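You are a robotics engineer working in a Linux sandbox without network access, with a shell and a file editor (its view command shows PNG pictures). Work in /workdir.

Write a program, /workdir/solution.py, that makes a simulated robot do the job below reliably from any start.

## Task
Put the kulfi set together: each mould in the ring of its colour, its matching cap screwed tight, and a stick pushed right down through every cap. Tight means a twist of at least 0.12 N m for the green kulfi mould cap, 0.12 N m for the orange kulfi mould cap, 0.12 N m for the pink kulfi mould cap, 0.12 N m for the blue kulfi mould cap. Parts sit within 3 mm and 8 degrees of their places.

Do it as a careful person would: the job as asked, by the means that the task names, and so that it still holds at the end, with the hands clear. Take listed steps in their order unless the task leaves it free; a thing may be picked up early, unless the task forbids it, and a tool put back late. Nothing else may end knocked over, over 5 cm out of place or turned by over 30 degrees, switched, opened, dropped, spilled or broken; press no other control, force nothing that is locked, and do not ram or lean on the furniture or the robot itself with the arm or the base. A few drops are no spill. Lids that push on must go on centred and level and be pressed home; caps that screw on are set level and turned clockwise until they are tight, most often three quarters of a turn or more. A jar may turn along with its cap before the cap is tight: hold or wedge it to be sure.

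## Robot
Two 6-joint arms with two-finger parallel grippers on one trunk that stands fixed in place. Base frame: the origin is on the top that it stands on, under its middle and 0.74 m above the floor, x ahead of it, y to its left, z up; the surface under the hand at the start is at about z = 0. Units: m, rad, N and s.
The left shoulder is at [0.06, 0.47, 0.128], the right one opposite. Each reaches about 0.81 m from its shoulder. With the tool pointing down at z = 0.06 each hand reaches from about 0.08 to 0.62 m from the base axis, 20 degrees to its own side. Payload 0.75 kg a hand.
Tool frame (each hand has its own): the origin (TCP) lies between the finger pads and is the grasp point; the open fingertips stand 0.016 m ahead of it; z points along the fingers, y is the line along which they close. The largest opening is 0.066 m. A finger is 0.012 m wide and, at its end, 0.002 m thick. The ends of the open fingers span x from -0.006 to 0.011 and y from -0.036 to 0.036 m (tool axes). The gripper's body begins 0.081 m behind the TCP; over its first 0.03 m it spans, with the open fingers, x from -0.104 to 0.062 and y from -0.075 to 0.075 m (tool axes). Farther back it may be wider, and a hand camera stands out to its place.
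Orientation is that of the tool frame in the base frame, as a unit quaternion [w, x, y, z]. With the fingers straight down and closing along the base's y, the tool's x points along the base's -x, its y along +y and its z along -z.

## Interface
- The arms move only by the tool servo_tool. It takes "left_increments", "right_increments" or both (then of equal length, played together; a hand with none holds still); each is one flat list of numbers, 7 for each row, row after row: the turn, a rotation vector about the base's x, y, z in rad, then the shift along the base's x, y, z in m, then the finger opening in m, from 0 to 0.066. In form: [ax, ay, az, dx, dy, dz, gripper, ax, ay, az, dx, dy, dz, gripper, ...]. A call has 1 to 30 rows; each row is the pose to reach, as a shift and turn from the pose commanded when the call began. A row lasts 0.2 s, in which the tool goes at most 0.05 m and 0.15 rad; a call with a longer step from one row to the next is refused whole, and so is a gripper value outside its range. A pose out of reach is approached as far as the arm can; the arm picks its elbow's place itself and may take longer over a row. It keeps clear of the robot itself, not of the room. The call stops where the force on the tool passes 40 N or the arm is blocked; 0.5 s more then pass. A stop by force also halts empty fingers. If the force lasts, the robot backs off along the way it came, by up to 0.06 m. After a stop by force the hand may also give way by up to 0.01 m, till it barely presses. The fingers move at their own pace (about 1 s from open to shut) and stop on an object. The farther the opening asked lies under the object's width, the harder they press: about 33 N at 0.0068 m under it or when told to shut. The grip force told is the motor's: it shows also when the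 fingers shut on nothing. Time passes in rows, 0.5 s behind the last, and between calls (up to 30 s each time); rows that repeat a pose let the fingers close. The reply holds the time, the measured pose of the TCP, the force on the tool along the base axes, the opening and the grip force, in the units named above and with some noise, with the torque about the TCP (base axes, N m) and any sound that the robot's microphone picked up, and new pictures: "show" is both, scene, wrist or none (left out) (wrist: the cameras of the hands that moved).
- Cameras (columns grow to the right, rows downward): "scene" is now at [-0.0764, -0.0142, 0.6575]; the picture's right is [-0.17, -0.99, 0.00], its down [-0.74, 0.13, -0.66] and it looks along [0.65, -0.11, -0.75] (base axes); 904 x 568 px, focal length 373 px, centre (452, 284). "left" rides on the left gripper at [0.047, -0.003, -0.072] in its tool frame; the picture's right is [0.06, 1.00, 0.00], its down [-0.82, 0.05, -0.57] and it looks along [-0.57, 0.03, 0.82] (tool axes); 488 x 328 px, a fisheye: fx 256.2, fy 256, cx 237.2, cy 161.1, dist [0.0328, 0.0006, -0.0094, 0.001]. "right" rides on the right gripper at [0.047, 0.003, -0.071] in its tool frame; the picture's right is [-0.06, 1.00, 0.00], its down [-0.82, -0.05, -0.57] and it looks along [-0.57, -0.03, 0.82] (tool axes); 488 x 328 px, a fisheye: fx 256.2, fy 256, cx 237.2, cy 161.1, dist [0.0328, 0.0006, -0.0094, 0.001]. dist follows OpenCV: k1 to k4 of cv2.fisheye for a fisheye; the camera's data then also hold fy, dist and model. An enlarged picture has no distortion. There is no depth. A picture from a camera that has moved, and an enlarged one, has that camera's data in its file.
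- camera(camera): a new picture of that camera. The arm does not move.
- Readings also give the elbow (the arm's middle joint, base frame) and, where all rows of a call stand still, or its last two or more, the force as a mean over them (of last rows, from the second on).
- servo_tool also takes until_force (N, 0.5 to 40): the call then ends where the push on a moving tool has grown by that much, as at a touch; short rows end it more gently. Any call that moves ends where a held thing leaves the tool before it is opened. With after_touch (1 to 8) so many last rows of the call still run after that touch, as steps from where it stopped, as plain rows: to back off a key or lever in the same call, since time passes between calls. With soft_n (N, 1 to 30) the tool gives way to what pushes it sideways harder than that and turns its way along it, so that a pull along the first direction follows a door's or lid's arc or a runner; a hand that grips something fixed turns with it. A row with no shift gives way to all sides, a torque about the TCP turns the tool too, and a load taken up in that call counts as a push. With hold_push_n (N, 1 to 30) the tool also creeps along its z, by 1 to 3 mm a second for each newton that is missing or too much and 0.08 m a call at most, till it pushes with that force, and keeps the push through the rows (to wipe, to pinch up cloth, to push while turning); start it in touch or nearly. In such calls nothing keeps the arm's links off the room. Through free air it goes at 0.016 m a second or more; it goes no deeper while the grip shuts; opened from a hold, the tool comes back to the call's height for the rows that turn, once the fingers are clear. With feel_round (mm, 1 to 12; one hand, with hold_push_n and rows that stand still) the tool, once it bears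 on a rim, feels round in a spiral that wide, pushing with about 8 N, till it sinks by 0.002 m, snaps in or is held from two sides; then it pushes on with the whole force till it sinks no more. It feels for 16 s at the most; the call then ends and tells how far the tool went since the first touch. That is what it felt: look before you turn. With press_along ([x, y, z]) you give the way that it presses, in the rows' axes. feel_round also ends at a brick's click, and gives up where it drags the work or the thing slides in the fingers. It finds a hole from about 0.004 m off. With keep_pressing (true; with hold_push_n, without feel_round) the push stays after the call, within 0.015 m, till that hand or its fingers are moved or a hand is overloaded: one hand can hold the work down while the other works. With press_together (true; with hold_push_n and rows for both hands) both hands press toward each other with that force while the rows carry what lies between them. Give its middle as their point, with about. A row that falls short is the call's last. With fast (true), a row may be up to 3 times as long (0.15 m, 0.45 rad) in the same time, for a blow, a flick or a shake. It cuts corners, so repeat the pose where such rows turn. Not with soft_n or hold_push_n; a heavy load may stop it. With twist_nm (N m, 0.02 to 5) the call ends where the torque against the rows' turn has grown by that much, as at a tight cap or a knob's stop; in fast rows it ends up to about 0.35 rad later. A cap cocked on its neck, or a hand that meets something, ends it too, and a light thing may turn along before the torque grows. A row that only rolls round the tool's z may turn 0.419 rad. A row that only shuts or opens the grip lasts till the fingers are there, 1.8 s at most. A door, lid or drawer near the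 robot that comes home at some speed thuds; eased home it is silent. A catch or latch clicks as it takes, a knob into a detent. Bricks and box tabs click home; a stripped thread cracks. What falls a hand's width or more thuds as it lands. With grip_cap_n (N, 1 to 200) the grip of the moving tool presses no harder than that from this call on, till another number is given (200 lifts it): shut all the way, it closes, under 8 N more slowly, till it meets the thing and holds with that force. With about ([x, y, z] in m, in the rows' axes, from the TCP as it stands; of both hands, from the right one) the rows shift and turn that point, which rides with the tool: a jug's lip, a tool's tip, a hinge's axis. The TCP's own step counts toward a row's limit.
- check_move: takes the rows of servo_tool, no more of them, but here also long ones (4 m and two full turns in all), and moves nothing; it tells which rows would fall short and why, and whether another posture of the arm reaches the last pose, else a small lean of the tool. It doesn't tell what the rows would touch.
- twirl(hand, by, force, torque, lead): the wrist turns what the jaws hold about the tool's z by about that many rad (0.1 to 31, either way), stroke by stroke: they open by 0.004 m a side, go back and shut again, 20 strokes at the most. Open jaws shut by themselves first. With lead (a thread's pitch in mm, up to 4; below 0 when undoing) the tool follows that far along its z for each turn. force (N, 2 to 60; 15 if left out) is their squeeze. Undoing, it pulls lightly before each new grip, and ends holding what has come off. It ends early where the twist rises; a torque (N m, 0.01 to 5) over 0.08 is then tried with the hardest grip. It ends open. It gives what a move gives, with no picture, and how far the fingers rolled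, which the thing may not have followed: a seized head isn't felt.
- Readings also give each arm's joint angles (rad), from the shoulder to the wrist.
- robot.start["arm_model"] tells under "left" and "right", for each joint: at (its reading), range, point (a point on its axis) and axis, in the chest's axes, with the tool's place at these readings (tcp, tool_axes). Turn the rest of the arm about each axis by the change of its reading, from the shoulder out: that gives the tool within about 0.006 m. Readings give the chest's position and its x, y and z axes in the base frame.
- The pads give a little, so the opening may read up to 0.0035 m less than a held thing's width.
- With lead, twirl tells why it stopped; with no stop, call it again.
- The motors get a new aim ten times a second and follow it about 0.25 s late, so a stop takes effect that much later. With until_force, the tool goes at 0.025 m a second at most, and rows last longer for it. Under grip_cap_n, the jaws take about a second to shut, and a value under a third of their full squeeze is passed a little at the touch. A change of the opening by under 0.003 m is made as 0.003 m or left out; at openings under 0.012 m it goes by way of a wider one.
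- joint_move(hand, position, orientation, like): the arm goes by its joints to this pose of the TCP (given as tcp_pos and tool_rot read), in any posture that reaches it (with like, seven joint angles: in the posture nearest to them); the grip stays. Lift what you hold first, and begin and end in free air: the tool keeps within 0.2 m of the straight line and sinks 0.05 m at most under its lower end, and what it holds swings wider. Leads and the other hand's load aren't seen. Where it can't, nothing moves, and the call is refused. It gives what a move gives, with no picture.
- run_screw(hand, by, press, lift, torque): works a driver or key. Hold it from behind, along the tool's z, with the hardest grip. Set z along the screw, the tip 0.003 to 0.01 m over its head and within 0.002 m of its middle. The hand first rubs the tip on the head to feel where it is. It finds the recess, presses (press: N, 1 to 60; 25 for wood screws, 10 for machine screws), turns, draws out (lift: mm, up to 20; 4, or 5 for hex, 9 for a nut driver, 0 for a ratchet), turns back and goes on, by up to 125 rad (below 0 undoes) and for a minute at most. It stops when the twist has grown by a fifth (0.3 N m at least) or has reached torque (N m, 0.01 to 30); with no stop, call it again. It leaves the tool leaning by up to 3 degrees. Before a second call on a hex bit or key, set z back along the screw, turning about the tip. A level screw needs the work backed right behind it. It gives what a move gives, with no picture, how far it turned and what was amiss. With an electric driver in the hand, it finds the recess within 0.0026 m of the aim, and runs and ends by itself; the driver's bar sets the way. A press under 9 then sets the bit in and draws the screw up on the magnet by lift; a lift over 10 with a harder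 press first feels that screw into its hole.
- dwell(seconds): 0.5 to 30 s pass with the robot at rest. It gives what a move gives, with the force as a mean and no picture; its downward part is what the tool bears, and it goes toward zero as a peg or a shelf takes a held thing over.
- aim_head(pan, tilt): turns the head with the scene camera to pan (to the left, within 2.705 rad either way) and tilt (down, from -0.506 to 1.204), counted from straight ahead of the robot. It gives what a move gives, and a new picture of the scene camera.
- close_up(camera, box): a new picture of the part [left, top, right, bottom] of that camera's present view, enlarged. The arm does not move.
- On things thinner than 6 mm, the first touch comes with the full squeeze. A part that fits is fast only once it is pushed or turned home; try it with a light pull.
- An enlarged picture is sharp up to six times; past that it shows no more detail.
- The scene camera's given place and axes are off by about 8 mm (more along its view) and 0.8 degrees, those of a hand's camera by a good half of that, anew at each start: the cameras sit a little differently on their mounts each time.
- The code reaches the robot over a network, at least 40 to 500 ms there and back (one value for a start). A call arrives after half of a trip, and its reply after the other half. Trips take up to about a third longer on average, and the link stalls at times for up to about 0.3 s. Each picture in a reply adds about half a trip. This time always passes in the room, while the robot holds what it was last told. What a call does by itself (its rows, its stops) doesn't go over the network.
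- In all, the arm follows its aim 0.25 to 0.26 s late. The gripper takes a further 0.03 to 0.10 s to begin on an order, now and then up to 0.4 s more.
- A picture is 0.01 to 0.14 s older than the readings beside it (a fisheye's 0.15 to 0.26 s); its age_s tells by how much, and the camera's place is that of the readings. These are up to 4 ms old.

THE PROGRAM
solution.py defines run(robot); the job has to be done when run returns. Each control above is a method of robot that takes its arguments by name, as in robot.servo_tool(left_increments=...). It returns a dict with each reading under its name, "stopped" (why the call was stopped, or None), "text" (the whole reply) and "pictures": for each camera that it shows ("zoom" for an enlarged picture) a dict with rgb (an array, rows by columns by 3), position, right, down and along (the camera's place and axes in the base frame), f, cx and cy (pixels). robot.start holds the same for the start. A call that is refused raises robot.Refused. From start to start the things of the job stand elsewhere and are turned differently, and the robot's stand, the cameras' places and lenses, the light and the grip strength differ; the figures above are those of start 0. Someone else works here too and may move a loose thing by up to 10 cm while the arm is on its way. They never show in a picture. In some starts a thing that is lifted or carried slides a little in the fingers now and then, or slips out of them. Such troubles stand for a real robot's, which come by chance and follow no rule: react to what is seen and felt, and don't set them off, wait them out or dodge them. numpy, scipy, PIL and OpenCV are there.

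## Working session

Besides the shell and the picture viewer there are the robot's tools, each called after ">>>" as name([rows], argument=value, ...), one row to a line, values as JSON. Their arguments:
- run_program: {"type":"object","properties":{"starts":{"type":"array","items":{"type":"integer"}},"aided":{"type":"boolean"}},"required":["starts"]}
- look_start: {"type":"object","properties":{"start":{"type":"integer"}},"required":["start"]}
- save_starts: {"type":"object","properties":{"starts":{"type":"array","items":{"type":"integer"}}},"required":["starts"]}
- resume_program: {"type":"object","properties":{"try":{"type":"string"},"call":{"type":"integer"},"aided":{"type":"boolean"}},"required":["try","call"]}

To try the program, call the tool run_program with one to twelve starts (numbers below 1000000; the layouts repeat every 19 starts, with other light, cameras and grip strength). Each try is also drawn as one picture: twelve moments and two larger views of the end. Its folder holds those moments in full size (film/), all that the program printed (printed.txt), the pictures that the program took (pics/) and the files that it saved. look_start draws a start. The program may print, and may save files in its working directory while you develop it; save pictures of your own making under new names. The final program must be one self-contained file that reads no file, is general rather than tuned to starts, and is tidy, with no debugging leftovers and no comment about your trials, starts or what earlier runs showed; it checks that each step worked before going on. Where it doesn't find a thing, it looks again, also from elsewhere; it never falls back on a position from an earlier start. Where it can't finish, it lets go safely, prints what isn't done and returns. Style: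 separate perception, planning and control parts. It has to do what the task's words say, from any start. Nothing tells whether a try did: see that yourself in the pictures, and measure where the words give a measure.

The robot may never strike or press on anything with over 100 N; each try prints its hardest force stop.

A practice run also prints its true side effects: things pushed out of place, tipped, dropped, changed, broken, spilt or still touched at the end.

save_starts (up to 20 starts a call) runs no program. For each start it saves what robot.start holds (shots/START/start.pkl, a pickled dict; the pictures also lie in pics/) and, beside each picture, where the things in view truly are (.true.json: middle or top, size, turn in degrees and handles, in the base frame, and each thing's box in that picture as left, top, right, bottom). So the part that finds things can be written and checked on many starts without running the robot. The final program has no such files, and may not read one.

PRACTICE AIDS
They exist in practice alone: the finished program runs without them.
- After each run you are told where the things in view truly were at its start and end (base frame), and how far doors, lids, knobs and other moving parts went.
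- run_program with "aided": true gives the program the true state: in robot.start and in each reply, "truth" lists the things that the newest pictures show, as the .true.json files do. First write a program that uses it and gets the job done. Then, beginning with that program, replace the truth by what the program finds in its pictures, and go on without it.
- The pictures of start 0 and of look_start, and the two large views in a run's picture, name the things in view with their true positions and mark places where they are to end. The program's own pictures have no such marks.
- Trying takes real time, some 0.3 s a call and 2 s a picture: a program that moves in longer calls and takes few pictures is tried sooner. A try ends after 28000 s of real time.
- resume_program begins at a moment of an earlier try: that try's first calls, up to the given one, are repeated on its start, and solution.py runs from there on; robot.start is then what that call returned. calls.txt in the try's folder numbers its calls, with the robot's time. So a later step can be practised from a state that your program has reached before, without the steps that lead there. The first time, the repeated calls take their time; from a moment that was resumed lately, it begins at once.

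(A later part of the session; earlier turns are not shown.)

```bash
cd /workdir; tail -35 src/20_view.py; cat src/35_calibrate.py src/40_kinematics.py
```

```text
                slope = np.c_[normal, np.cross(point - self.pose.p, normal)]
                weighted = slope.T * weight * min(1.0, pixel * stride / 0.002) / (width / 4) ** 2
                information += weighted @ slope
                pull += weighted @ gap
            step = np.linalg.solve(information + prior, pull + prior @ self.pose.step_to(guess))
            self.pose, self.information = self.pose.nudged(step), information

    def _nearby(self, view, part, gate):
        rays, outward = view.edges(part.colour)
        rims = self.pose @ part.place @ rim_points(part.solid, 4)
        middle = rims.mean(0)
        miss = np.linalg.norm(np.cross(rays, middle - view.pose.p), axis=1)
        near = np.flatnonzero(miss < np.linalg.norm(rims - middle, axis=1).max() + 2 * gate)
        stride = 1 + len(near) // 400
        near = near[::stride]
        if len(near) > 5:
            yield view, part, rays[near], outward[near], length(middle - view.pose.p) / view.focal[0], stride


def spread(shift, height, tilt, spin=1e-3):
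    return np.array([shift, shift, height, tilt, tilt, spin])


def stand_parts(origin=0.0):
    places = {colour: Pose(ring_offset(colour) - origin) for colour in COLOURS}
    return [Part(c, solid, places[c], solid is RING_HOLE) for c in COLOURS for solid in (RING, RING_HOLE)]


def colour_cast(picture):
    """The tint that a camera gives to the grey of the table and the white of the stand."""
    pixels = picture["rgb"][::3, ::3].reshape(-1, 3) + 1.0
    level = pixels.mean(1)
    pixels = pixels[(level > 0.6 * np.median(level)) & (pixels.max(1) < 245)]
    return np.median(pixels / pixels.mean(1, keepdims=True), 0)


class Sighting:
    """The stand as one camera saw it; `joints` are the readings of that camera's arm."""

    def __init__(self, camera, view, fit, joints=None):
        self.camera, self.joints, self.stand = camera, joints, view.pose.inverse() @ fit.pose
        covariance = np.linalg.inv(fit.information + np.eye(6) * 100) + np.diag(np.repeat([0.0003, 0.002], 3) ** 2)
        self.weight = np.linalg.inv(np.linalg.cholesky(covariance))


def calibrate(sightings, stand, scene_camera, hands):
    """Joint offsets and camera mounts that make all sightings agree on one level stand.

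    `hands` gives for each arm its kinematics, its camera's stated mount and the rays (in the
    camera's axes) to its fingertips. Returns the stand, the correction of the scene camera
    and, for each arm, its joint offsets and its camera's mount.
    """
    def unpack(x):
        arms = {name: (x[9 + 12 * i:15 + 12 * i], mount.nudged(x[15 + 12 * i:21 + 12 * i]))
                for i, (name, (_, mount, _)) in enumerate(hands.items())}
        return stand.nudged(np.r_[x[:2], 0, 0, 0, x[2]]), Pose().nudged(x[3:9]), arms

    def residuals(x):
        level_stand, scene_mount, arms = unpack(x)
        out = [x / usual]
        for seen in sightings:
            if seen.camera == "scene":
                eye = scene_camera @ scene_mount
            else:
                offsets, mount = arms[seen.camera]
                eye = hands[seen.camera][0].pose(seen.joints + offsets) @ mount
            out.append(seen.weight @ level_stand.step_to(eye @ seen.stand))
        for name, (_, _, rays) in hands.items():
            out.append(np.cross(arms[name][1].inverse() @ FINGER_CORNERS, rays).ravel() / 0.0003)
        return np.concatenate(out)

    joint_usual = [0.02, 0.008, 0.008, 0.05, 0.025, 0.04]
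    usual = np.r_[0.1, 0.1, 0.3, [0.008] * 3, [0.01] * 3, np.tile(joint_usual + [0.005] * 3 + [0.005] * 3, len(hands))]
    rough = least_squares(residuals, 0 * usual, x_scale=usual)
    return unpack(least_squares(residuals, rough.x, x_scale=usual, loss="cauchy", f_scale=3).x)


# ======================================================================================
# Planning: the arms and the room
# ======================================================================================

OPEN = 0.066
SHOULDER = np.eye(6)[1]
FINGERTIP = 0.016
FINGER_CORNERS = np.array([[0.0075, -0.0336, FINGERTIP], [0.0075, 0.0336, FINGERTIP]])


class Kinematics:
    """One arm's waist, shoulder, elbow, forearm roll, wrist pitch and wrist roll."""

    UPPER_ARM, CROOK, FOREARM, HAND = math.hypot(0.0595, 0.3), math.atan2(0.0595, 0.3), 0.3, 0.2
    LOW = np.array([-2.9, -1.7, 0.48, -2.8, 0.2, -2.86])
    HIGH = np.array([2.9, 1.17, 2.95, 2.8, 2.08, 2.86])
    # The corners of the gripper's rail, and the room round the shoulder that they have to keep out of.
    RAIL = np.array([(x, y, -0.085) for x in (-0.025, 0.035) for y in (-0.075, 0.075)])
    BASE_AHEAD, BASE_ABOVE = 0.125, 0.08

    def __init__(self, side):
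        self.side, self.shoulder = side, np.array([0.06, 0.47 * side, 0.128])

    def links(self, q):
        """The elbow, the wrist and the pose of the tool."""
        elbow = self.shoulder + yawed(q[0], q[1] + self.CROOK)[:, 2] * self.UPPER_ARM
        forearm = yawed(q[0], q[1] + q[2])
        wrist = elbow + forearm[:, 2] * self.FOREARM
        R = forearm @ yawed(*q[3:])
        return elbow, wrist, Pose(wrist + R[:, 2] * self.HAND, R)

    def pose(self, q):
        return self.links(q)[2]

    def joints(self, pose):
        wrist = pose.p - pose.axis * self.HAND - self.shoulder
        a, b = self.UPPER_ARM, self.FOREARM
        bend = math.acos(np.clip((wrist @ wrist - a * a - b * b) / (2 * a * b), -1, 1))
        waist = math.atan2(wrist[1], wrist[0])
        upper = angle(wrist, UP) - math.atan2(b * math.sin(bend), a + b * math.cos(bend))
        M = yawed(waist, upper + bend).T @ pose.R
        return np.array([waist, upper - self.CROOK, bend + self.CROOK, math.atan2(M[1, 2], M[0, 2]),
                         angle(M[:, 2], UP), math.atan2(M[2, 1], -M[2, 0])])

    def solve(self, pose):
        """The joints for a pose, or None if it isn't comfortably within reach."""
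        q = self.joints(pose)
        ahead, _, height = ((pose @ self.RAIL - self.shoulder) @ yawed(q[0])).T
        clear_of_base = np.all((ahead > self.BASE_AHEAD) | (height > self.BASE_ABOVE))
        return q if clear_of_base and np.all((q >= self.LOW) & (q <= self.HIGH)) else None

    def distance(self, point):
        return length((point - self.shoulder) * LEVEL)

    def outward(self, point):
        return unit((point - self.shoulder) * LEVEL)

    def facing(self, point, lean=0.0, roll=0.0):
        """The tool at a point, pointing down and leaning away from the shoulder."""
        heading = self.outward(point)
        return Pose(point, yawed(math.atan2(heading[1], heading[0]), math.pi - lean, roll))

    def leaned(self, pose, pivot):
        """The pose, leaned outward about a point no more than it takes to reach it."""
        sideways = np.cross(self.outward(pivot), UP)
        for lean in np.radians(np.arange(0, 40, 0.5)):
            R = turn(sideways * lean)
            tilted = Pose(pivot + R @ (pose.p - pivot), R @ pose.R)
            q = self.joints(tilted)
            if q[2] >= self.LOW[2] and q[4] <= self.HIGH[4]:
                return tilted
        raise Setback("a place is out of reach")

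    def jacobian(self, q, point):
        """How a point that rides with the tool moves with each joint."""
        return np.stack([(self.pose(q + 1e-5 * d) @ point - self.pose(q) @ point) / 1e-5 for d in np.eye(6)], 1)

    def rest(self):
        return self.joints(self.facing(np.array([0.29, 0.43 * self.side, 0.3]), 0.2))


# Bodies are rows of balls: x, y, z and radius.
HAND_BODY = np.array([(x, y, -0.094, 0.02) for x in (-0.016, 0.016) for y in (-0.058, -0.03, 0, 0.03, 0.058)]
                     + [(0.047, 0, -0.082, 0.019), (-0.06, 0, -0.115, 0.025), (-0.092, 0, -0.112, 0.03),
                        (-0.095, 0, -0.135, 0.03), (0, 0, -0.135, 0.042), (0, 0, -0.19, 0.04)])


def finger_balls(opening):
    return np.array([(0.0025 + sx * (0.004 + 0.13 * s), sy * (opening / 2 + 0.002 + 0.25 * s),
                      FINGERTIP - 0.003 - s, 0.003 + 0.25 * s)
                     for s in (0, 0.008, 0.018, 0.03, 0.045, 0.062) for sx in (-1, 1) for sy in (-1, 1)])


def solid_balls(solid):
    return np.array([(0, 0, h0 + (h1 - h0) * f, r0 + (r1 - r0) * f) for r0, h0, r1, h1 in solid
                     for f in np.linspace(0, 1, 2 + int((h1 - h0) / 0.015))])


def placed(pose, balls):
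    return np.c_[pose @ balls[:, :3], balls[:, 3]]


def hand_balls(opening, load=None):
    """The hand in tool axes; `load` is a Thing whose pose is given in those axes."""
    carried = [placed(load.pose, solid_balls(load.solid))] if load else []
    return np.concatenate([HAND_BODY, finger_balls(opening)] + carried)


def lowest(balls):
    return (balls[:, 2] - balls[:, 3]).min()


def arm_balls(kinematics, q, hand):
    elbow, wrist, tool = kinematics.links(q)
    crook = kinematics.shoulder + yawed(q[0], q[1])[:, 2] * kinematics.UPPER_ARM * math.cos(kinematics.CROOK)
    return np.concatenate([placed(tool, hand), np.c_[[*np.linspace(wrist, elbow, 6)[1:], crook], np.full(6, 0.04)]])


def separation(a, b):
    return (np.linalg.norm(a[:, None, :3] - b[None, :, :3], axis=-1) - a[:, None, 3] - b[None, :, 3]).min()


class Obstacles:
    """Boxes with rounded upright edges, each as (pose, half sizes, rounding)."""

    def __init__(self, shapes):
        self.p = np.array([pose.p for pose, _, _ in shapes])
        self.R = np.array([pose.R for pose, _, _ in shapes])
        self.half = np.array([half for _, half, _ in shapes])[:, None]
        self.rounding = np.array([rounding for _, _, rounding in shapes])[:, None]

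    def clearance(self, balls):
        out = np.abs((balls[None, :, :3] - self.p[:, None]) @ self.R) - self.half
        aside = np.linalg.norm(np.maximum(out[..., :2], 0), axis=-1) - self.rounding
        apart = np.hypot(np.maximum(aside, 0), np.maximum(out[..., 2], 0))
        return (apart + np.minimum(np.maximum(aside, out[..., 2]), 0) - balls[:, 3]).min()


def pillar(pose, radius, bottom, top):
    return pose @ Pose(UP * (bottom + top) / 2), (0, 0, (top - bottom) / 2), radius


class World:
    """What is known of the table: the stand, the leaflet, the stick block and the parts.

    `fitted` holds the parts that were put into the set, by kind and ring; `done` names those
    of them that were checked to be home. `missed` are the tool's poses in grasps that failed.
    """

    def __init__(self):
        self.stand = self.origin = self.leaflet = self.block = None
        self.loose, self.fitted, self.done, self.missed = [], {}, set(), []

    def ring(self, colour):
        return self.stand @ ring_offset(colour)

    def home(self, kind, colour):
        """The pose of a part in the finished set."""
        return Pose(self.ring(colour) + UP * (HOME_HEIGHT[kind] - STAND_TOP))

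    def move_stand(self, pose):
        """Note where the stand is now; what is fitted in it has gone along."""
        if not self.origin or length(pose.p - self.stand.p) > 0.05:
            self.origin = pose
        for thing in self.fitted.values():
            thing.pose = pose @ self.stand.inverse() @ thing.pose
        self.stand = pose

    def is_mirage(self, eye, thing):
        """Whether what looks like a part is a drawing on the leaflet or a bit of the stick block."""
        if self.leaflet:
            x, y, z = np.abs(self.leaflet.inverse() @ np.linspace(thing.middle, eye, 200)).T
            if np.any((y < LEAFLET_WIDTH / 2) & (x / LEAFLET_FOOT + z / LEAFLET_HEIGHT < 1)):
                return True
        on_block = self.block and np.all(np.abs(self.block.inverse() @ thing.middle)[:2] < (0.085, 0.035))
        return bool(on_block) and thing.kind != "stick"

    def add(self, thing):
        """Note a loose part, unless it is known already or all of its kind are accounted for."""
        alike = [other for other in [*self.loose, *self.fitted.values()] if other.serves(thing.kind, thing.colour)]
        known = any(length(other.middle - thing.middle) < 0.02 for other in alike)
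        if not known and len(alike) < (len(COLOURS) if thing.kind == "stick" else 1):
            self.loose.append(thing)

    def note_stack(self, colour, kinds):
        """Note which parts a ring holds."""
        for kind in KINDS:
            if kind in kinds:
                self.fitted.setdefault((kind, colour), Thing(kind, "wood" if kind == "stick" else colour, self.home(kind, colour)))
            else:
                self.fitted.pop((kind, colour), None)
                self.done.discard((kind, colour))

    def has_failed_twice(self, tool):
        return sum(length(tool.p - miss.p) < 0.02 and angle(tool.axis, miss.axis) < 0.1 for miss in self.missed) > 1

    def without(self, thing):
        rest = copy.copy(self)
        rest.loose = [other for other in self.loose if other is not thing]
        return rest

    def obstacles(self, without=(), stand=True, table=False, balls=()):
        shapes = [pillar(Pose(), 0.055, 0, 0.06), pillar(Pose(-X * 0.01), 0.035, 0, 0.7),
                  (Pose([0.3, TABLE[1, 1] + 0.1, 0.5]), (1, 0.1, 1), 0)]
        shapes += [pillar(Pose(ball[:3]), ball[3], -ball[3], ball[3]) for ball in balls]
        for side in (-1, 1):
            base = Pose([0.06, 0.47 * side, 0])
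            shapes += [pillar(base, 0.11, 0, 0.015), pillar(base, 0.075, 0, 0.17)]
        if table:
            shapes.append((Pose(-UP), (2, 2, 1), 0))
        if stand and self.stand:
            shapes += [(self.stand + -UP * STAND_TOP / 2, (0.167, 0.042, STAND_TOP / 2), 0),
                       (self.stand + -UP * (STAND_TOP - 0.003), (0.176, 0.056, 0.003), 0)]
        if self.leaflet:
            slope = np.array([LEAFLET_FOOT, 0, LEAFLET_HEIGHT])
            for way in (0, math.pi):
                face = self.leaflet @ Pose(R=yawed(way)) @ along(slope / 2 - X * LEAFLET_FOOT, slope)
                shapes.append((face, (0.015, LEAFLET_WIDTH / 2 + 0.005, length(slope) / 2), 0))
        if self.block:
            shapes.append((self.block + UP * 0.018, (0.077, 0.027, 0.018), 0))
        for thing in [*self.loose, *self.fitted.values()]:
            if thing not in without:
                shapes += [pillar(thing.pose, max(r0, r1), h0, h1) for r0, h0, r1, h1 in thing.solid]
        return Obstacles(shapes)


def plan_route(kinematics, obstacles, start, goal, hand):
    """Joint waypoints from start to goal that rise over whatever is in the way."""
    ends = [(kinematics.pose(q).p, obstacles.clearance(arm_balls(kinematics, q, hand))) for q in (start, goal)]

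    def slack(q):
        here = kinematics.pose(q).p
        needed = min([0.04] + [clear - 0.004 + 0.25 * length(here - end) for end, clear in ends])
        return obstacles.clearance(arm_balls(kinematics, q, hand)) - needed

    def raised(q, height):
        """Lifted by the shoulder, and by the elbow once the upper arm would lean far back."""
        tool = kinematics.pose(q)
        rise, lever = max(height - lowest(placed(tool, hand)), 0), kinematics.distance(tool.p)
        shoulder = min(rise / lever, 0.7, max(q[1] + 0.2, 0))
        elbow = min((rise - shoulder * lever) / kinematics.FOREARM, 0.7) if shoulder < 0.7 else 0
        lifted = q + [0, -shoulder, -elbow, 0, elbow * math.cos(q[3]), 0]
        return np.clip(lifted, np.minimum(q, kinematics.LOW), np.maximum(q, kinematics.HIGH))

    best = (-np.inf, None)
    for height in (0, 0.16, 0.2, 0.25, 0.31, 0.37):
        corners = [start, raised(start, height), raised(goal, height), goal]
        worst = min(slack(q) for a, b in zip(corners, corners[1:])
                    for q in np.linspace(a, b, 2 + int(np.abs(b - a) @ [20, 20, 12, 8, 8, 5])))
        best = max(best, (worst, corners[1:]), key=lambda entry: entry[0])
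        if worst >= 0:
            break
    return best[1]
```

```bash
cd /workdir; cat src/50_plans.py src/60_control.py
```

```text
# ======================================================================================
# Planning: where to look, grasp, hand over and put down
# ======================================================================================

# The fingers' opening before the grasp and on the part, their squeeze, how far off the hand
# first looks at the part, and how far above its home it has to be to pass into it.
Handling = namedtuple("Handling", "opening width force standoff entry")
HANDLING = {"mould": Handling(OPEN, 0.043, 18, 0.095, 0.07), "cap": Handling(OPEN, 0.051, 18, 0.07, 0.02),
            "stick": Handling(0.026, 0.005, 40, 0.055, 0.095)}
LIFT, SCREWING_REACH, ROLL_LIMIT = 0.045, 0.558, 2.8
LEANS = np.radians([0, 10, -10, 17, -17, 24, -24, 32, -32, 45, -45])
STICK_TIP_IN_SIGHT = (-0.03, 0.048)
MEETING = np.array([0.24, 0, 0.32])
Reach = namedtuple("Reach", "cost tool")


def plan_calibration(kinematics, world):
    """Joint poses, varied in lean and roll, from which the hand's camera sees the rings."""
    rings = sorted((world.ring(c) for c in COLOURS), key=kinematics.distance)
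    target, obstacles, poses = (rings[0] + 2 * rings[1]) / 3, world.obstacles(), []
    for roll, least_lean in ((-2.7, 0), (-1.4, 0.7), (0, 0), (1.4, 0.5), (2.7, 0.3)):
        for lean, distance in itertools.product(np.arange(least_lean, 1.2, 0.1), (0.13, 0.16, 0.19, 0.22)):
            q = kinematics.solve(kinematics.facing(target, lean, roll) @ Pose([0.01, 0, -distance]))
            if q is not None and obstacles.clearance(arm_balls(kinematics, q, hand_balls(OPEN))) > 0.04:
                poses.append(q)
                break
    return poses


def plan_look(kinematics, point, roll, sight):
    """The least leaning pose of the tool that has a point at `sight` in its axes."""
    for lean in np.radians(np.arange(0, 70, 2)):
        tool = kinematics.facing(point, lean, roll) @ Pose(-np.array(sight))
        if kinematics.solve(tool) is not None:
            return tool
    raise Setback("a place is too far off to look at")


def grasp_height(kind, from_top):
    otherwise, at_top = {"mould": (0.057, 0.087), "cap": (0.006, 0.0085), "stick": (0.0725, 0.125)}[kind]
    return at_top if from_top else otherwise


def held(thing, lean):
    """The part as it sits in the hand (tool axes); at lean 0 the tool points straight at its top."""
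    from_top = math.cos(lean) > 0.6
    depth = {"mould": 0, "cap": 0.011, "stick": 0.008 if from_top else 0.014}[thing.kind]
    pad = Pose([0.001 if thing.kind == "cap" else 0.0025, 0, depth], yawed(0, math.pi + lean))
    return thing.at(pad @ Pose(-UP * grasp_height(thing.kind, from_top)))


def held_from_top(load):
    return load.pose.axis[2] < -0.6


def backed(tool, distance):
    return tool + -distance * tool.axis


def aligned(tool, load, pose):
    """The tool, turned and shifted as little as it takes to have the held part at a pose."""
    R = swing(tool.R @ load.pose.axis, pose.axis) @ tool.R
    return Pose(pose.p - R @ load.pose.p, R)


def tool_poses(pose, load, count):
    """Poses of the tool, all round the part's axis, that have the held part at this pose."""
    upright = along(pose.p, pose.axis)
    return [upright @ Pose(R=yawed(spin)) @ load.pose.inverse() for spin in np.arange(count) * 2 * math.pi / count]


def strain(q):
    """How awkward a posture is."""
    near_limit = np.maximum(0.15 - np.minimum(q - Kinematics.LOW, Kinematics.HIGH - q), 0)
    return 0.15 * abs(q[5]) + 0.6 * abs(q[3]) + 6 * near_limit.sum()


def plan_reach(kinematics, obstacles, pose, load, rise, rivals=()):
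    """The best Reach for having a held part at a pose, or None.

    The hand also has to be able to back off from there, and to rise by so much. `rivals` are
    places of things like it, which its camera had better not see in one line with the part.
    """
    handling, best = HANDLING[load.kind], None
    hand = hand_balls(handling.opening)
    for tool in tool_poses(pose, load, 36):
        joints = [kinematics.solve(tool)]
        if joints[0] is None or lowest(placed(tool, hand)) < -0.002 or lowest(placed(tool, HAND_BODY)) < 0.012:
            continue
        joints += [kinematics.solve(backed(tool, handling.standoff)), kinematics.solve(tool + UP * rise)]
        if all(q is not None and abs(q[5] - joints[0][5]) < 1 for q in joints):
            clear = min(obstacles.clearance(arm_balls(kinematics, q, hand)) for q in joints)
            cost = max(strain(q) for q in joints) + 100 * max(0.025 - clear, 0)
            cost += 200 * sum(max(0.018 - abs((rival - tool.p) @ tool.R[:, 1]), 0) for rival in rivals)
            if clear > 0.006 and (best is None or cost < best.cost):
                best = Reach(cost, tool)
    return best


def plan_fitting(kinematics, world, load, colour):
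    """The best Reach for putting a held part into the set at a ring, or None."""
    home, slant = world.home(load.kind, colour), angle(load.pose.axis, -UP)
    if load.kind == "cap":
        is_nearer_arm = kinematics.side * home.p[1] >= 0
        possible = slant < 0.1 and kinematics.distance(home.p) < SCREWING_REACH + (0.025 if is_nearer_arm else 0.006)
        return Reach(10 * kinematics.distance(home.p), kinematics.facing(home.p)) if possible else None
    if slant > 0.85 or (load.kind == "stick" and not STICK_TIP_IN_SIGHT[0] < load.pose.p[0] < STICK_TIP_IN_SIGHT[1]):
        return None
    there = [thing for (_, ring), thing in world.fitted.items() if ring == colour]
    reach = plan_reach(kinematics, world.obstacles(there), home, load, HANDLING[load.kind].entry + 0.005)
    return reach and Reach(reach.cost + 4 * slant, reach.tool)


def plan_taking(kinematics, world, thing, colour):
    """The cost of the best way for a hand to hold a part so as to fit it, and that hold; or None."""
    options = []
    for lean in LEANS[np.abs(LEANS) < 0.6]:
        reach = plan_fitting(kinematics, world, held(thing, lean), colour)
        if reach:
            options.append((reach.cost, held(thing, lean)))
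    return min(options, key=lambda option: option[0], default=None)


def grasps(kinematics, world, thing):
    """The ways for a hand to take a resting part: (Reach, hold), least leaning first."""
    obstacles = world.obstacles([thing])
    rivals = [other.middle for other in world.loose if other is not thing and other.colour == thing.colour == "wood"]
    square = math.pi / 2 * round(angle(thing.pose.axis, UP) / (math.pi / 2))
    for lean in LEANS[np.abs(LEANS) < (0.35 if thing.kind == "stick" else 0.8)]:
        for way in (1, -1) if thing.lying else (1,):
            load = held(thing, way * (square + lean))
            reach = plan_reach(kinematics, obstacles, thing.pose, load, LIFT, rivals)
            if reach and not world.has_failed_twice(reach.tool):
                yield Reach(reach.cost + 3 * abs(lean), reach.tool), load


def plan_regrip(kinematics, world, stick):
    """The best Reach for taking hold of a stick that stands in a cap."""
    reach = min((reach for reach, _ in grasps(kinematics, world, stick)), key=lambda reach: reach.cost, default=None)
    if not reach:
        raise Setback("a stick that stands too high is out of reach")
    return reach


Pick = namedtuple("Pick", "cost arm tool load")


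def can_hand_over(load):
    """Whether the top of a held part is free for the other hand; either end of a stick will do."""
    return load.kind == "stick" or not held_from_top(load)


def plan_pick(arms, world, thing, colour):
    """The best Pick from which a part gets to its ring, at once or by a handover; or None."""
    picks = []
    for arm, other in (arms, arms[::-1]):
        taking = plan_taking(other.kinematics, world, thing, colour)
        for reach, load in grasps(arm.kinematics, world, thing):
            fitting = plan_fitting(arm.kinematics, world, load, colour)
            if fitting:
                picks.append(Pick(reach.cost + fitting.cost, arm, reach.tool, load))
            elif taking and can_hand_over(load):
                picks.append(Pick(reach.cost + taking[0] + 4, arm, reach.tool, load))
    return min(picks, key=lambda pick: pick.cost, default=None)


def free_spots(world, thing):
    """Clear places on the table between the arms, the roomiest and most central first."""
    obstacles, spots = world.obstacles([thing]), []
    for x, y in itertools.product(np.arange(0.06, 0.45, 0.02), np.arange(-0.26, 0.27, 0.02)):
        room = obstacles.clearance(np.array([[x, y, 0.03, 0.026], [x, y, 0.11, 0.05]]))
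        if room > 0.015:
            spots.append((abs(y) + 0.3 * x - 3 * min(room, 0.06), np.array([x, y, 0])))
    return [spot for _, spot in sorted(spots, key=lambda entry: entry[0])]


def plan_relay(arms, arm, world, thing, loads, colour):
    """A hold, and the pose in which to put the part down, so that it gets on to its ring; or None."""
    obstacles, best = world.obstacles([thing]), (np.inf, None)
    for tried, spot in enumerate(free_spots(world, thing)[:50]):
        options = ((plan_reach(arm.kinematics, obstacles, rest + spot, load, LIFT), load, rest + spot) for load in loads
                   for rest in resting_poses(thing.kind)[:4] if abs(rest.axis[2] + load.pose.axis[2]) < 0.65)
        reach, load, rest = next((option for option in options if option[0]), (None,) * 3)
        onward = reach and plan_pick(arms, world.without(thing), thing.at(rest), colour)
        if onward:
            cost = reach.cost + onward.cost + 2 * (load is not loads[0]) + 0.1 * tried
            best = min(best, (cost, (load, rest)), key=lambda entry: entry[0])
        if best[1] and tried >= 4:
            break
    return best[1]


def plan_relay_pick(arms, world, thing, colour):
    """A Pick from which a part gets to its ring by being put down on the way, or None."""
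    for arm in sorted(arms, key=lambda arm: arm.kinematics.distance(thing.middle)):
        ways = sorted(grasps(arm.kinematics, world, thing), key=lambda way: way[0].cost)
        plan = ways and plan_relay(arms, arm, world, thing, [load for _, load in ways], colour)
        if plan:
            return next(Pick(reach.cost, arm, reach.tool, load) for reach, load in ways if load is plan[0])
    return None


def plan_letting_go(kinematics, world, hand):
    """A pose of the tool that has the hand and its load just above a clear place, or None."""
    obstacles = world.obstacles()
    for spot, lean in itertools.product(free_spots(world, None), (0.5, 0)):
        tool = kinematics.facing(spot, lean)
        tool = tool + UP * (0.015 - lowest(placed(tool, hand)))
        joints = [kinematics.solve(pose) for pose in (tool, tool + UP * LIFT, backed(tool, 0.1))]
        if all(q is not None and obstacles.clearance(arm_balls(kinematics, q, hand)) > 0.01 for q in joints):
            return tool
    return None


def plan_search(kinematics, world):
    """Joint poses from which the hand's camera sees what the head may not: behind the stand first."""
    obstacles = world.obstacles(table=True)
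    behind = world.stand.p * LEVEL + X * 0.08 + Y * 0.1 * kinematics.side
    for x, y in (behind[:2] * [1, kinematics.side], (0.55, 0.3), (0.45, 0.5), (0.25, 0.25), (0.1, 0.15)):
        for lean in np.arange(0, 1, 0.1):
            q = kinematics.solve(kinematics.facing(np.array([x, y * kinematics.side, 0]), lean) @ Pose([0.1, 0, -0.27]))
            if q is not None and obstacles.clearance(arm_balls(kinematics, q, hand_balls(OPEN))) > 0.04:
                yield q
                break


def plan_drag(arms, world):
    """A ring and a pull on it that bring all rings within reach for screwing; or None.

    The stand stays close to where it was found and clear of the other things.
    """
    offsets = np.array([ring_offset(colour) for colour in COLOURS])
    outline = np.array([(x, y, -0.04, 0.012) for x in np.linspace(-0.17, 0.17, 18) for y in (-0.05, 0.05)])

    def excess(stand):
        return max(min(arm.kinematics.distance(ring) for arm in arms) for ring in stand @ offsets) - SCREWING_REACH

    if excess(world.stand) < 0.004:
        return None
    around, best = world.obstacles(world.fitted.values(), stand=False), (20 * excess(world.stand), None)
    empty = [colour for colour in COLOURS if ("mould", colour) not in world.fitted]
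    for colour, heading in itertools.product(empty, np.radians(np.arange(0, 360, 10))):
        stand, step = world.stand, yawed(heading)[:, 0] * 0.004
        for count in range(1, 20):
            lever = stand.R @ ring_offset(colour)
            spin = np.cross(lever, step) / (STAND_GYRATION ** 2 + lever @ lever)
            stand = stand.nudged(np.r_[step - np.cross(spin, lever), spin])
            moved = world.origin.step_to(stand)
            if length(moved[:3]) > 0.04 or abs(moved[5]) > 0.38 or around.clearance(placed(stand, outline)) < 0.002:
                break
            cost = 20 * max(excess(stand) + 0.004, 0) + length(moved[:3]) + 0.1 * abs(moved[5])
            best = min(best, (cost, (colour, step * count)), key=lambda entry: entry[0])
    return best[1]


def plan_handover(giver, taker, world, given, taken):
    """Poses of the two tools at which one hand can take a part from the other, or None."""
    obstacles, handling, best = world.obstacles(table=True), HANDLING[given.kind], (np.inf, None)

    def postures(kinematics, pose, load, opening):
        for tool in tool_poses(pose, load, 24):
            near, far = kinematics.solve(tool), kinematics.solve(backed(tool, handling.standoff))
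            if near is not None and far is not None and np.abs(near - far).max() < 0.8 and min(near[4], far[4]) > 0.35:
                balls = arm_balls(kinematics, near, hand_balls(opening))
                if obstacles.clearance(balls) > 0.03:
                    yield strain(near), tool, balls

    for tilt in np.radians([0, 20, -20, 45, -45]):
        axis = Y * taker.side * math.cos(tilt) + UP * math.sin(tilt)
        pose = along(MEETING - axis * BULK[given.kind], axis)
        for gives, takes in itertools.product(postures(giver, pose, given, handling.opening),
                                              list(postures(taker, pose, taken, handling.opening))):
            apart = separation(gives[2], takes[2])
            cost = gives[0] + takes[0] + 200 * max(0.035 - apart, 0)
            if apart > 0.008 and cost < best[0]:
                best = cost, (gives[1], takes[1])
    return best[1]

# ======================================================================================
# Control: the arms and the cameras
# ======================================================================================


class Stopped(Setback):
    """A move ended early; the message is the robot's reason."""


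class Arm:
    """One arm, driven in joint space with its calibration and its friction allowed for.

    The motors' aim has to lead the joints by their sag plus their friction in the direction of
    motion. So the aim is kept track of, and the lead that each way takes is learnt while moving.
    """

    SAG = np.array([0, -0.011, -0.011, 0, -0.002, 0])
    FRICTION = np.array([0.004, 0.011, 0.013, 0.004, 0.0035, 0.006])
    STIFFNESS = np.array([43, 220, 165, 10, 37, 10])
    ONE_CALL_SWEEP = 2.18  # a stop on torque counts from its call's start, so a stroke must not be split

    def __init__(self, rig, name):
        self.rig, self.name = rig, name
        self.kinematics = Kinematics(1 if name == "left" else -1)
        self.signs = np.array([-1, 1, 1, -1, 1, -1]) if name == "left" else np.ones(6)
        self.offsets, self.friction = np.zeros(6), {1: self.FRICTION.copy(), -1: self.FRICTION.copy()}
        start = rig.reply
        model = start["arm_model"][name]
        tool = Pose(np.add(model["tcp"], start["chest position"]), squared_up(model["tool_axes"]))
        self.mount = tool.inverse() @ stated_pose(start["pictures"][name])
        self.opening, self.load = OPEN, None
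        self.take_readings(start)
        self.aim = self.kinematics.joints(self.reading) + self.SAG

    def take_readings(self, reply):
        self.encoders = np.delete(reply[self.name + "_joint angles"], 2) * self.signs
        self.reading = Pose(reply[self.name + "_tcp_pos"], self.kinematics.pose(self.encoders).R)
        self.gap = reply[self.name + "_finger_gap"]
        self.force = np.array(reply[self.name + "_force"])
        self.torque = np.array(reply[self.name + "_wrist_torque"])

    @property
    def pose(self):
        """Where the tool truly is."""
        fk = self.kinematics.pose
        return fk(self.encoders + self.offsets) @ fk(self.encoders).inverse() @ self.reading

    @property
    def joints(self):
        return self.encoders + self.offsets

    @property
    def balls(self):
        return hand_balls(self.gap, self.load)

    @property
    def carried(self):
        """The held part where it is in the room."""
        return self.load.at(self.pose @ self.load.pose)

    def grips(self, thing):
        return self.opening == 0 and abs(self.gap - HANDLING[thing.kind].width) < min(0.006, 0.7 * HANDLING[thing.kind].width)

    def aim_along(self, aims, pace=1.0, **options):
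        """Send the motors' aim through these joint readings, at a share of full speed."""
        fk, rows, last = self.kinematics.pose, [], self.aim
        for aim in aims:
            probes = [fk(q) for q in np.linspace(last, aim, 9)]
            steps = np.array([a.step_to(b) for a, b in zip(probes, probes[1:])]).reshape(-1, 2, 3)
            count = 8 * (np.linalg.norm(steps, axis=2) / (0.042, 0.135)).max() / pace
            rows += list(np.linspace(last, aim, 2 + int(count))[1:])
            last = aim
        for first in range(0, len(rows), 30):
            origin, flat = fk(self.aim), []
            for self.aim in rows[first:first + 30]:
                step = origin.step_to(fk(self.aim))
                flat += [*step[3:], *step[:3], self.opening]
            reply = self.rig.call("servo_tool", **{self.name + "_increments": [float(v) for v in flat]}, **options)
            if reply["stopped"] or "out of reach" in reply["text"]:
                self.aim = self.kinematics.joints(self.reading)
                raise Stopped(reply["stopped"] or f"the {self.name} arm fell short")

    def glide(self, waypoints, pace=1.0, most=1.2):
        """Move through joint waypoints; the lead is at most so many times the friction."""
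        start = last = self.joints
        lead, aims = self.aim + self.offsets - last, []
        for q in waypoints:
            way = np.sign(q - last) * (np.abs(q - last) > 0.0008)
            friction = np.where(way > 0, self.friction[1], self.friction[-1])
            kept = np.clip(way * (lead - self.SAG), 0.8 * friction, most * friction)
            lead, last = np.where(way == 0, lead, self.SAG + way * kept), q
            aims.append(q - self.offsets + lead)
        self.aim_along(aims, pace)
        lag = np.clip(way * (self.aim + self.offsets - self.joints - self.SAG), 0.3 * self.FRICTION, 2.2 * self.FRICTION)
        for sign, friction in self.friction.items():
            friction += 0.5 * (lag - friction) * (way == sign) * (sign * (self.joints - start) > 0.005)

    def fix_aim(self):
        """Name the motors' aim outright, since shifts and stops let it drift (in free air only)."""
        aim = self.kinematics.pose(self.aim)
        x, y, z, w = Rotation.from_matrix(aim.R).as_quat()
        self.rig.call("joint_move", hand=self.name, position=aim.p.tolist(), orientation=[w, x, y, z],
                      like=np.insert(self.aim * self.signs, 2, 0).tolist())

    def travel(self, goal, obstacles):
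        """Go to a joint goal over the obstacles, slowing down at the end."""
        *corners, before, _ = [self.joints] + plan_route(self.kinematics, obstacles, self.joints, goal, self.balls)
        if np.allclose(before, goal):
            before = corners.pop()
        reach = max(np.abs(goal - before).max(), 0.12)
        self.glide(corners[1:] + [before] + [goal + (before - goal) * left / reach for left in (0.1, 0.04, 0.01, 0)])
        self.fix_aim()

    def line(self, goal, step=0.012):
        """Move the tool along a straight line."""
        start = self.pose
        way = start.step_to(goal)
        count = 2 + int(max(length(way[:3]) / step, length(way[3:]) / 0.08))
        shares = np.r_[np.arange(1, count) / count, 1 - 0.3 / count, 1]
        self.glide([self.kinematics.joints(start.nudged(way * share)) for share in shares])

    def settle(self, goal, tolerance=0.0015, tries=4):
        for _ in range(tries):
            error = self.pose.step_to(goal)
            if length(error[:3]) < tolerance and length(error[3:]) < 8 * tolerance:
                break
            self.glide([self.kinematics.joints(goal)], most=2.5)
        return length(self.pose.p - goal.p)

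    def nudge(self, lead, pace=1.0):
        """Aim so far ahead of where the joints are; those without a lead are held by their friction."""
        self.aim_along([self.encoders + self.SAG + lead], pace)

    def trim(self, point, target, tolerance=0.0008, tries=10):
        """Bring a point that rides with the tool over a target, by the wrist alone."""
        boost = np.zeros(2)
        for _ in range(tries):
            error, before = (target - self.pose @ point)[:2], self.joints
            if length(error) < tolerance:
                break
            step = np.clip(np.linalg.solve(self.kinematics.jacobian(before, point)[:2, 3:5], error), -0.03, 0.03)
            way = np.sign(step) * (np.abs(step) > 0.0015)
            self.nudge(np.r_[0, 0, 0, step + way * (0.002 + boost), 0])
            boost = (boost + 0.0015) * (way * (self.joints - before)[3:5] < 0.001) * np.abs(way)
        return length((target - self.pose @ point)[:2])

    def sink(self, distance):
        """Lower (or raise) the tool by the shoulder alone, which keeps it from straying sideways."""
        way = 1 if distance > 0 else -1
        self.nudge(SHOULDER * (distance / self.kinematics.distance(self.pose.p) + way * self.friction[way][1]))

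    def press(self, force):
        """Press straight down on what the tool touches, till the force reads about so much."""
        lever, push = self.kinematics.jacobian(self.joints, np.zeros(3))[2], 0.6 * force
        for _ in range(3):
            self.nudge(SHOULDER * self.friction[1] * (force > 0) - push * lever / self.STIFFNESS, 0.3)
            if force < 20 or abs(self.force[2] - force) < 2:
                break
            push += np.clip(0.8 * (force - self.force[2]), -6, 6)

    def retreat(self, shift):
        """Move away by a shift, leaning where that is out of reach otherwise."""
        goal = self.pose + shift
        self.line(goal if self.kinematics.solve(goal) is not None else self.kinematics.leaned(goal, goal.p))

    def roll(self, to, **options):
        self.aim_along([np.r_[self.aim[:5], to - self.offsets[5]]], 1.1, **options)

    def grip(self, opening, force=None):
        if opening != self.opening or force:
            self.opening = opening
            self.aim_along([self.aim] * 2, **({"grip_cap_n": force} if force else {}))


class Rig:
    """The robot's two arms and three cameras."""

    def __init__(self, robot):
        self.robot, self.reply = robot, robot.start
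        self.arms = {name: Arm(self, name) for name in ("left", "right")}
        self.lenses = dict(robot.start["pictures"])
        self.casts = {name: colour_cast(picture) for name, picture in self.lenses.items()}
        self.scene_mount, self.head = Pose(), None

    def call(self, name, **arguments):
        try:
            reply = getattr(self.robot, name)(**arguments)
        except self.robot.Refused as refusal:
            raise Setback(f"{name} was refused: {refusal}") from None
        if "left_tcp_pos" in reply:
            for arm in self.arms.values():
                arm.take_readings(reply)
        return reply

    def other(self, arm):
        return self.arms["left" if arm.name == "right" else "right"]

    def aim_head(self, pan, tilt):
        if (pan, tilt) != self.head:
            self.head, self.lenses["scene"] = (pan, tilt), self.call("aim_head", pan=pan, tilt=tilt)["pictures"]["scene"]

    def camera_pose(self, camera):
        if camera == "scene":
            return stated_pose(self.lenses[camera]) @ self.scene_mount
        return self.arms[camera].pose @ self.arms[camera].mount

    def look(self, camera, points=None):
        """A new view; with points, one that is enlarged to just take them in."""
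        if camera != "scene":
            self.call("dwell", seconds=0.5)
        if points is None:
            picture = self.call("camera", camera=camera)["pictures"][camera]
        else:
            box = View(self.lenses[camera], self.camera_pose(camera)).box_around(points)
            picture = self.call("close_up", camera=camera, box=box)["pictures"]["zoom"]
        return View(picture, self.camera_pose(camera), self.casts[camera])
```

```bash
cd /workdir; sed -n 1,300p src/70_job.py
```

```text
# ======================================================================================
# The job: getting about and finding things
# ======================================================================================


class Surveyor:
    """Keeps the picture of the table up to date and moves the arms through it."""

    HEAD_PANS, HEAD_TILT = (-0.08, 0.5, -0.65), 0.97
    TOLERANCES = {"mould": 0.0045, "cap": 0.004, "stick": 0.007}

    def __init__(self, robot):
        self.rig, self.world = Rig(robot), World()
        self.arms = list(self.rig.arms.values())

    def travel(self, arm, joints):
        other = self.rig.other(arm)
        arm.travel(joints, self.world.obstacles(table=True, balls=arm_balls(other.kinematics, other.joints, other.balls)))

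    def move(self, arm, tool):
        self.travel(arm, arm.kinematics.joints(tool))

    def park(self, arm):
        if np.abs(arm.joints - arm.kinematics.rest()).max() > 0.15:
            self.travel(arm, arm.kinematics.rest())

    def park_both(self):
        for arm in self.arms:
            self.park(arm)

    def head_views(self):
        """Views of the table from the head, each another way, for as long as more are asked for."""
        for pan in self.HEAD_PANS:
            self.rig.aim_head(pan, self.HEAD_TILT)
            yield self.rig.look("scene")

    def hand_views(self):
        for arm in self.arms:
            for q in plan_search(arm.kinematics, self.world):
                self.travel(arm, q)
                yield self.rig.look(arm.name)
            self.park(arm)

    def stand_view(self):
        self.rig.aim_head(self.HEAD_PANS[0], self.HEAD_TILT)
        corners = np.array(list(itertools.product((-0.17, 0.17), (-0.05, 0.05), (-0.03, 0.13))))
        return self.rig.look("scene", self.world.stand @ corners)

    def prepare(self):
        for arm in self.arms:
            arm.glide([np.r_[arm.joints[0], arm.kinematics.rest()[1:]]])
            self.park(arm)
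        self.search_stand()
        self.search_parts(self.head_views())
        self.calibrate()

    def search_stand(self):
        stand = next(filter(None, map(find_stand, self.head_views())), None)
        if not stand:
            raise Setback("the stand is nowhere to be seen")
        self.world.move_stand(stand)

    def calibrate(self):
        """Let all three cameras see the stand, and so learn where the hands truly are."""
        rig, world, hands = self.rig, self.world, {}

        def sight(camera, view, joints=None):
            rough = Fit([view], stand_parts(), world.stand, spread(0.015, 0.008, 0.03, 0.1), 0.03)
            fit = Fit([view], stand_parts(), rough.pose, spread(0.02, 0.02, 0.1, 0.1), 0.005)
            return [Sighting(camera, view, fit, joints)] if fit.support > 0.4 else []

        sightings = sight("scene", self.stand_view())
        for arm in self.arms:
            views = []
            for q in plan_calibration(arm.kinematics, world):
                self.travel(arm, q)
                views.append(rig.look(arm.name))
                sightings += sight(arm.name, views[-1], arm.kinematics.joints(arm.reading))
            self.park(arm)
            hands[arm.name] = arm.kinematics, arm.mount, views[0].rays(find_fingertips(views)) @ views[0].pose.R
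        world.stand, rig.scene_mount, found = calibrate(sightings, world.stand, stated_pose(rig.lenses["scene"]), hands)
        for arm in self.arms:
            arm.offsets, arm.mount = found[arm.name]

    def track_stand(self):
        """Note where the stand is now; returns the view of it."""
        for _ in range(2):
            view = self.stand_view()
            fit = Fit([view], stand_parts(), self.world.stand, spread(0.01, 1e-6, 1e-6, 0.05), 0.008)
            if fit.support > 0.35:
                self.world.move_stand(fit.pose)
                return view
            self.search_stand()
        raise Setback("the stand is not clearly seen")

    def inspect(self, view, colour):
        """Bring what is noted of a ring into line with what is seen there; returns the kinds that are home."""
        world = self.world
        stack = find_stack(view, colour, world.home("mould", colour), world.home("cap", colour))
        if stack is None:
            return [kind for kind in KINDS if (kind, colour) in world.fitted][:-1]
        world.note_stack(colour, stack)
        for kind in stack.keys() - {"cap"}:
            world.fitted[kind, colour].pose = world.home(kind, colour) + stack[kind]
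        return [kind for kind, shift in stack.items() if length(shift) < self.TOLERANCES[kind]]

    def survey(self):
        """With the arms out of the way, check the set and find all that is not in it."""
        world = self.world
        self.park_both()
        view = self.track_stand()
        home = {(kind, colour) for colour in COLOURS for kind in self.inspect(view, colour)}
        world.done = {(kind, colour) for kind, colour in home if kind != "cap" or world.fitted[kind, colour].tight}
        self.search_parts(self.head_views())

    def search_parts(self, views):
        """Look through views until all parts are accounted for."""
        world, block = self.world, None
        world.loose = []
        for index, view in enumerate(views):
            if index == 0 or not world.leaflet:
                world.leaflet = find_leaflet(view, world.stand) or world.leaflet
            known = [*world.fitted.values(), *(arm.carried for arm in self.arms if arm.load)]
            rings = [Thing("ring", colour, Pose(world.ring(colour)), RING) for colour in COLOURS]
            block = block or find_block(view)
            world.block = block or world.block
            found = find_standing_sticks(view, world.block) if world.block else []
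            found += find_lying_sticks(view, known + found + world.loose)
            found += [thing for colour in COLOURS for thing in find_loose(view, colour, known + rings)]
            for thing in found:
                if not world.is_mirage(view.pose.p, thing):
                    world.add(thing)
            if len(world.loose) + len(known) >= len(KINDS) * len(COLOURS):
                break
        self.park_both()


# ======================================================================================
# The job: handling the parts
# ======================================================================================


class Handler(Surveyor):
    """Picks parts up, passes them on and puts them down."""

    def check_load(self, arm, view=None):
        """Measure how the held part sits in the hand; it may have slid."""
        view, load = view or self.rig.look(arm.name), arm.load
        if not arm.grips(load):
            raise Setback(f"the {load} has slipped out of the hand")
        pivot = (load.pose.inverse() @ (UP * 0.005))[2]
        for scale in (1, 3):
            loose = np.array([0.003 * scale, 0.0004, 0.004 * scale, 0.015, 0.08 * scale, 0.015])
            seen = confirm([view], arm.carried, loose, 0.008 * scale, pivot, arm.pose.R)
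            if seen:
                load.pose = arm.pose.inverse() @ seen
                return
        raise Setback(f"the {load} is not in the hand as it was")

    def grasp(self, arm, thing, tool, loose, gate=0.012):
        """Close in on a part along the tool's axis, correcting by sight, and grip it."""
        handling = HANDLING[thing.kind]
        arm.grip(handling.opening)
        self.move(arm, backed(tool, handling.standoff))
        for still_to_go in (0.45 * handling.standoff, 0):
            seen = confirm([self.rig.look(arm.name)], thing, loose, gate)
            if not seen:
                raise Setback(f"the {thing} is not where it was")
            tool, thing.pose = seen @ thing.pose.inverse() @ tool, seen
            arm.line(backed(tool, still_to_go))
        arm.settle(tool, 0.002)
        load = thing.at(arm.pose.inverse() @ thing.pose)
        arm.grip(0, handling.force)
        if not arm.grips(thing):
            raise Setback(f"the fingers missed the {thing}")
        load.pose.p[1] -= load.middle[1]
        arm.load = load

    def release(self, arm):
        """Let go and back off."""
        handling, arm.load = HANDLING[arm.load.kind], None
        arm.grip(handling.opening)
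        arm.retreat(-arm.pose.axis * handling.standoff)

    def pick_up(self, kind, colour):
        world = self.world
        if not any(thing.serves(kind, colour) for thing in world.loose):
            self.search_parts(itertools.chain(self.head_views(), self.hand_views()))
        things = [thing for thing in world.loose if thing.serves(kind, colour)]
        if not things:
            raise Setback(f"no {kind} for the {colour} ring is to be seen")
        for planner in (plan_pick, plan_relay_pick):
            picks = [(pick, thing) for thing in things for pick in [planner(self.arms, world, thing, colour)] if pick]
            if picks:
                break
        else:
            raise Setback(f"there is no way to get the {things[0]} to its ring")
        (_, arm, tool, _), thing = min(picks, key=lambda e: e[0].cost + 10 * e[0].arm.kinematics.distance(e[1].middle))
        self.park(self.rig.other(arm))
        try:
            self.grasp(arm, thing, tool, resting_spread(thing))
        except Setback:
            world.missed.append(tool)
            raise
        world.loose.remove(thing)
        arm.line(arm.pose + UP * LIFT)
        self.check_load(arm)

    def put_down(self, arm, rest):
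        reach = plan_reach(arm.kinematics, self.world.obstacles(), rest, arm.load, LIFT)
        self.move(arm, reach.tool + UP * LIFT)
        self.check_load(arm)
        tool = aligned(reach.tool, arm.load, rest)
        arm.line(tool)
        arm.settle(tool, 0.002)
        self.world.loose.append(arm.load.at(rest))
        self.release(arm)

    def let_go(self, arm):
        """Open the hand low over a clear place, however the part sits in it."""
        tool = plan_letting_go(arm.kinematics, self.world, arm.balls)
        if not tool:
            raise Setback(f"there is no room to put the {arm.load} down")
        self.park(self.rig.other(arm))
        self.move(arm, tool + UP * LIFT)
        arm.line(tool)
        self.release(arm)

    def hand_over(self, giver, taken):
        taker = self.rig.other(giver)
        tools = plan_handover(giver.kinematics, taker.kinematics, self.world, giver.load, taken)
        if not tools:
            return False
        self.move(giver, tools[0])
        self.check_load(giver)
        thing = giver.carried
        self.grasp(taker, thing, aligned(tools[1], taken, thing.pose), spread(0.008, 0.008, 0.02, 0.02), 0.02)
        self.release(giver)
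        self.check_load(taker)
        self.park(giver)
        return True

    def pass_on(self, arm, colour):
        """Hand over, or else put down, a part that can't be fitted as it is held."""
        load = arm.load
        if load.kind == "stick" and held_from_top(load):
            load.pose = load.pose @ Pose(UP * STICK_LENGTH, yawed(0, math.pi))
        taking = can_hand_over(load) and plan_taking(self.rig.other(arm).kinematics, self.world, load, colour)
        if taking and self.hand_over(arm, taking[1]):
            return
        relay = plan_relay(self.arms, arm, self.world, load, [load], colour)
        if relay:
            self.put_down(arm, relay[1])
        else:
            self.let_go(arm)
            self.survey()

    def fetch(self, kind, colour):
        """Get a part into a hand that can fit it at the ring of this colour: that arm and its Reach."""
        for _ in range(8):
            arm = next((arm for arm in self.arms if arm.load), None)
            if not arm:
                self.pick_up(kind, colour)
            elif not arm.load.serves(kind, colour):
                self.let_go(arm)
                self.survey()
            else:
                reach = plan_fitting(arm.kinematics, self.world, arm.load, colour)
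                if reach:
                    self.park(self.rig.other(arm))
                    return arm, reach
                self.pass_on(arm, colour)
        raise Setback(f"the {kind} does not get to the {colour} ring")

    def withdraw(self):
        """After a setback, bring both hands clear, keeping hold only of what is seen to be held."""
        self.rig.call("dwell", seconds=1.0)
        for arm in sorted(self.arms, key=lambda arm: bool(arm.load)):
            if arm.load and not arm.grips(arm.load):
                arm.load = None
            if not arm.load and arm.opening == 0:
                arm.grip(min(arm.gap + 0.02, OPEN))
            if np.abs(arm.joints - arm.kinematics.rest()).max() > 0.15:
                arm.retreat(UP * 0.07 if arm.load else -arm.pose.axis * 0.05)
                arm.fix_aim()
                self.park(arm)
        for arm in self.arms:
            if arm.load:
                try:
                    self.check_load(arm)
                except Setback:
                    self.let_go(arm)


# ======================================================================================
# The job: putting the set together
# ======================================================================================
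```

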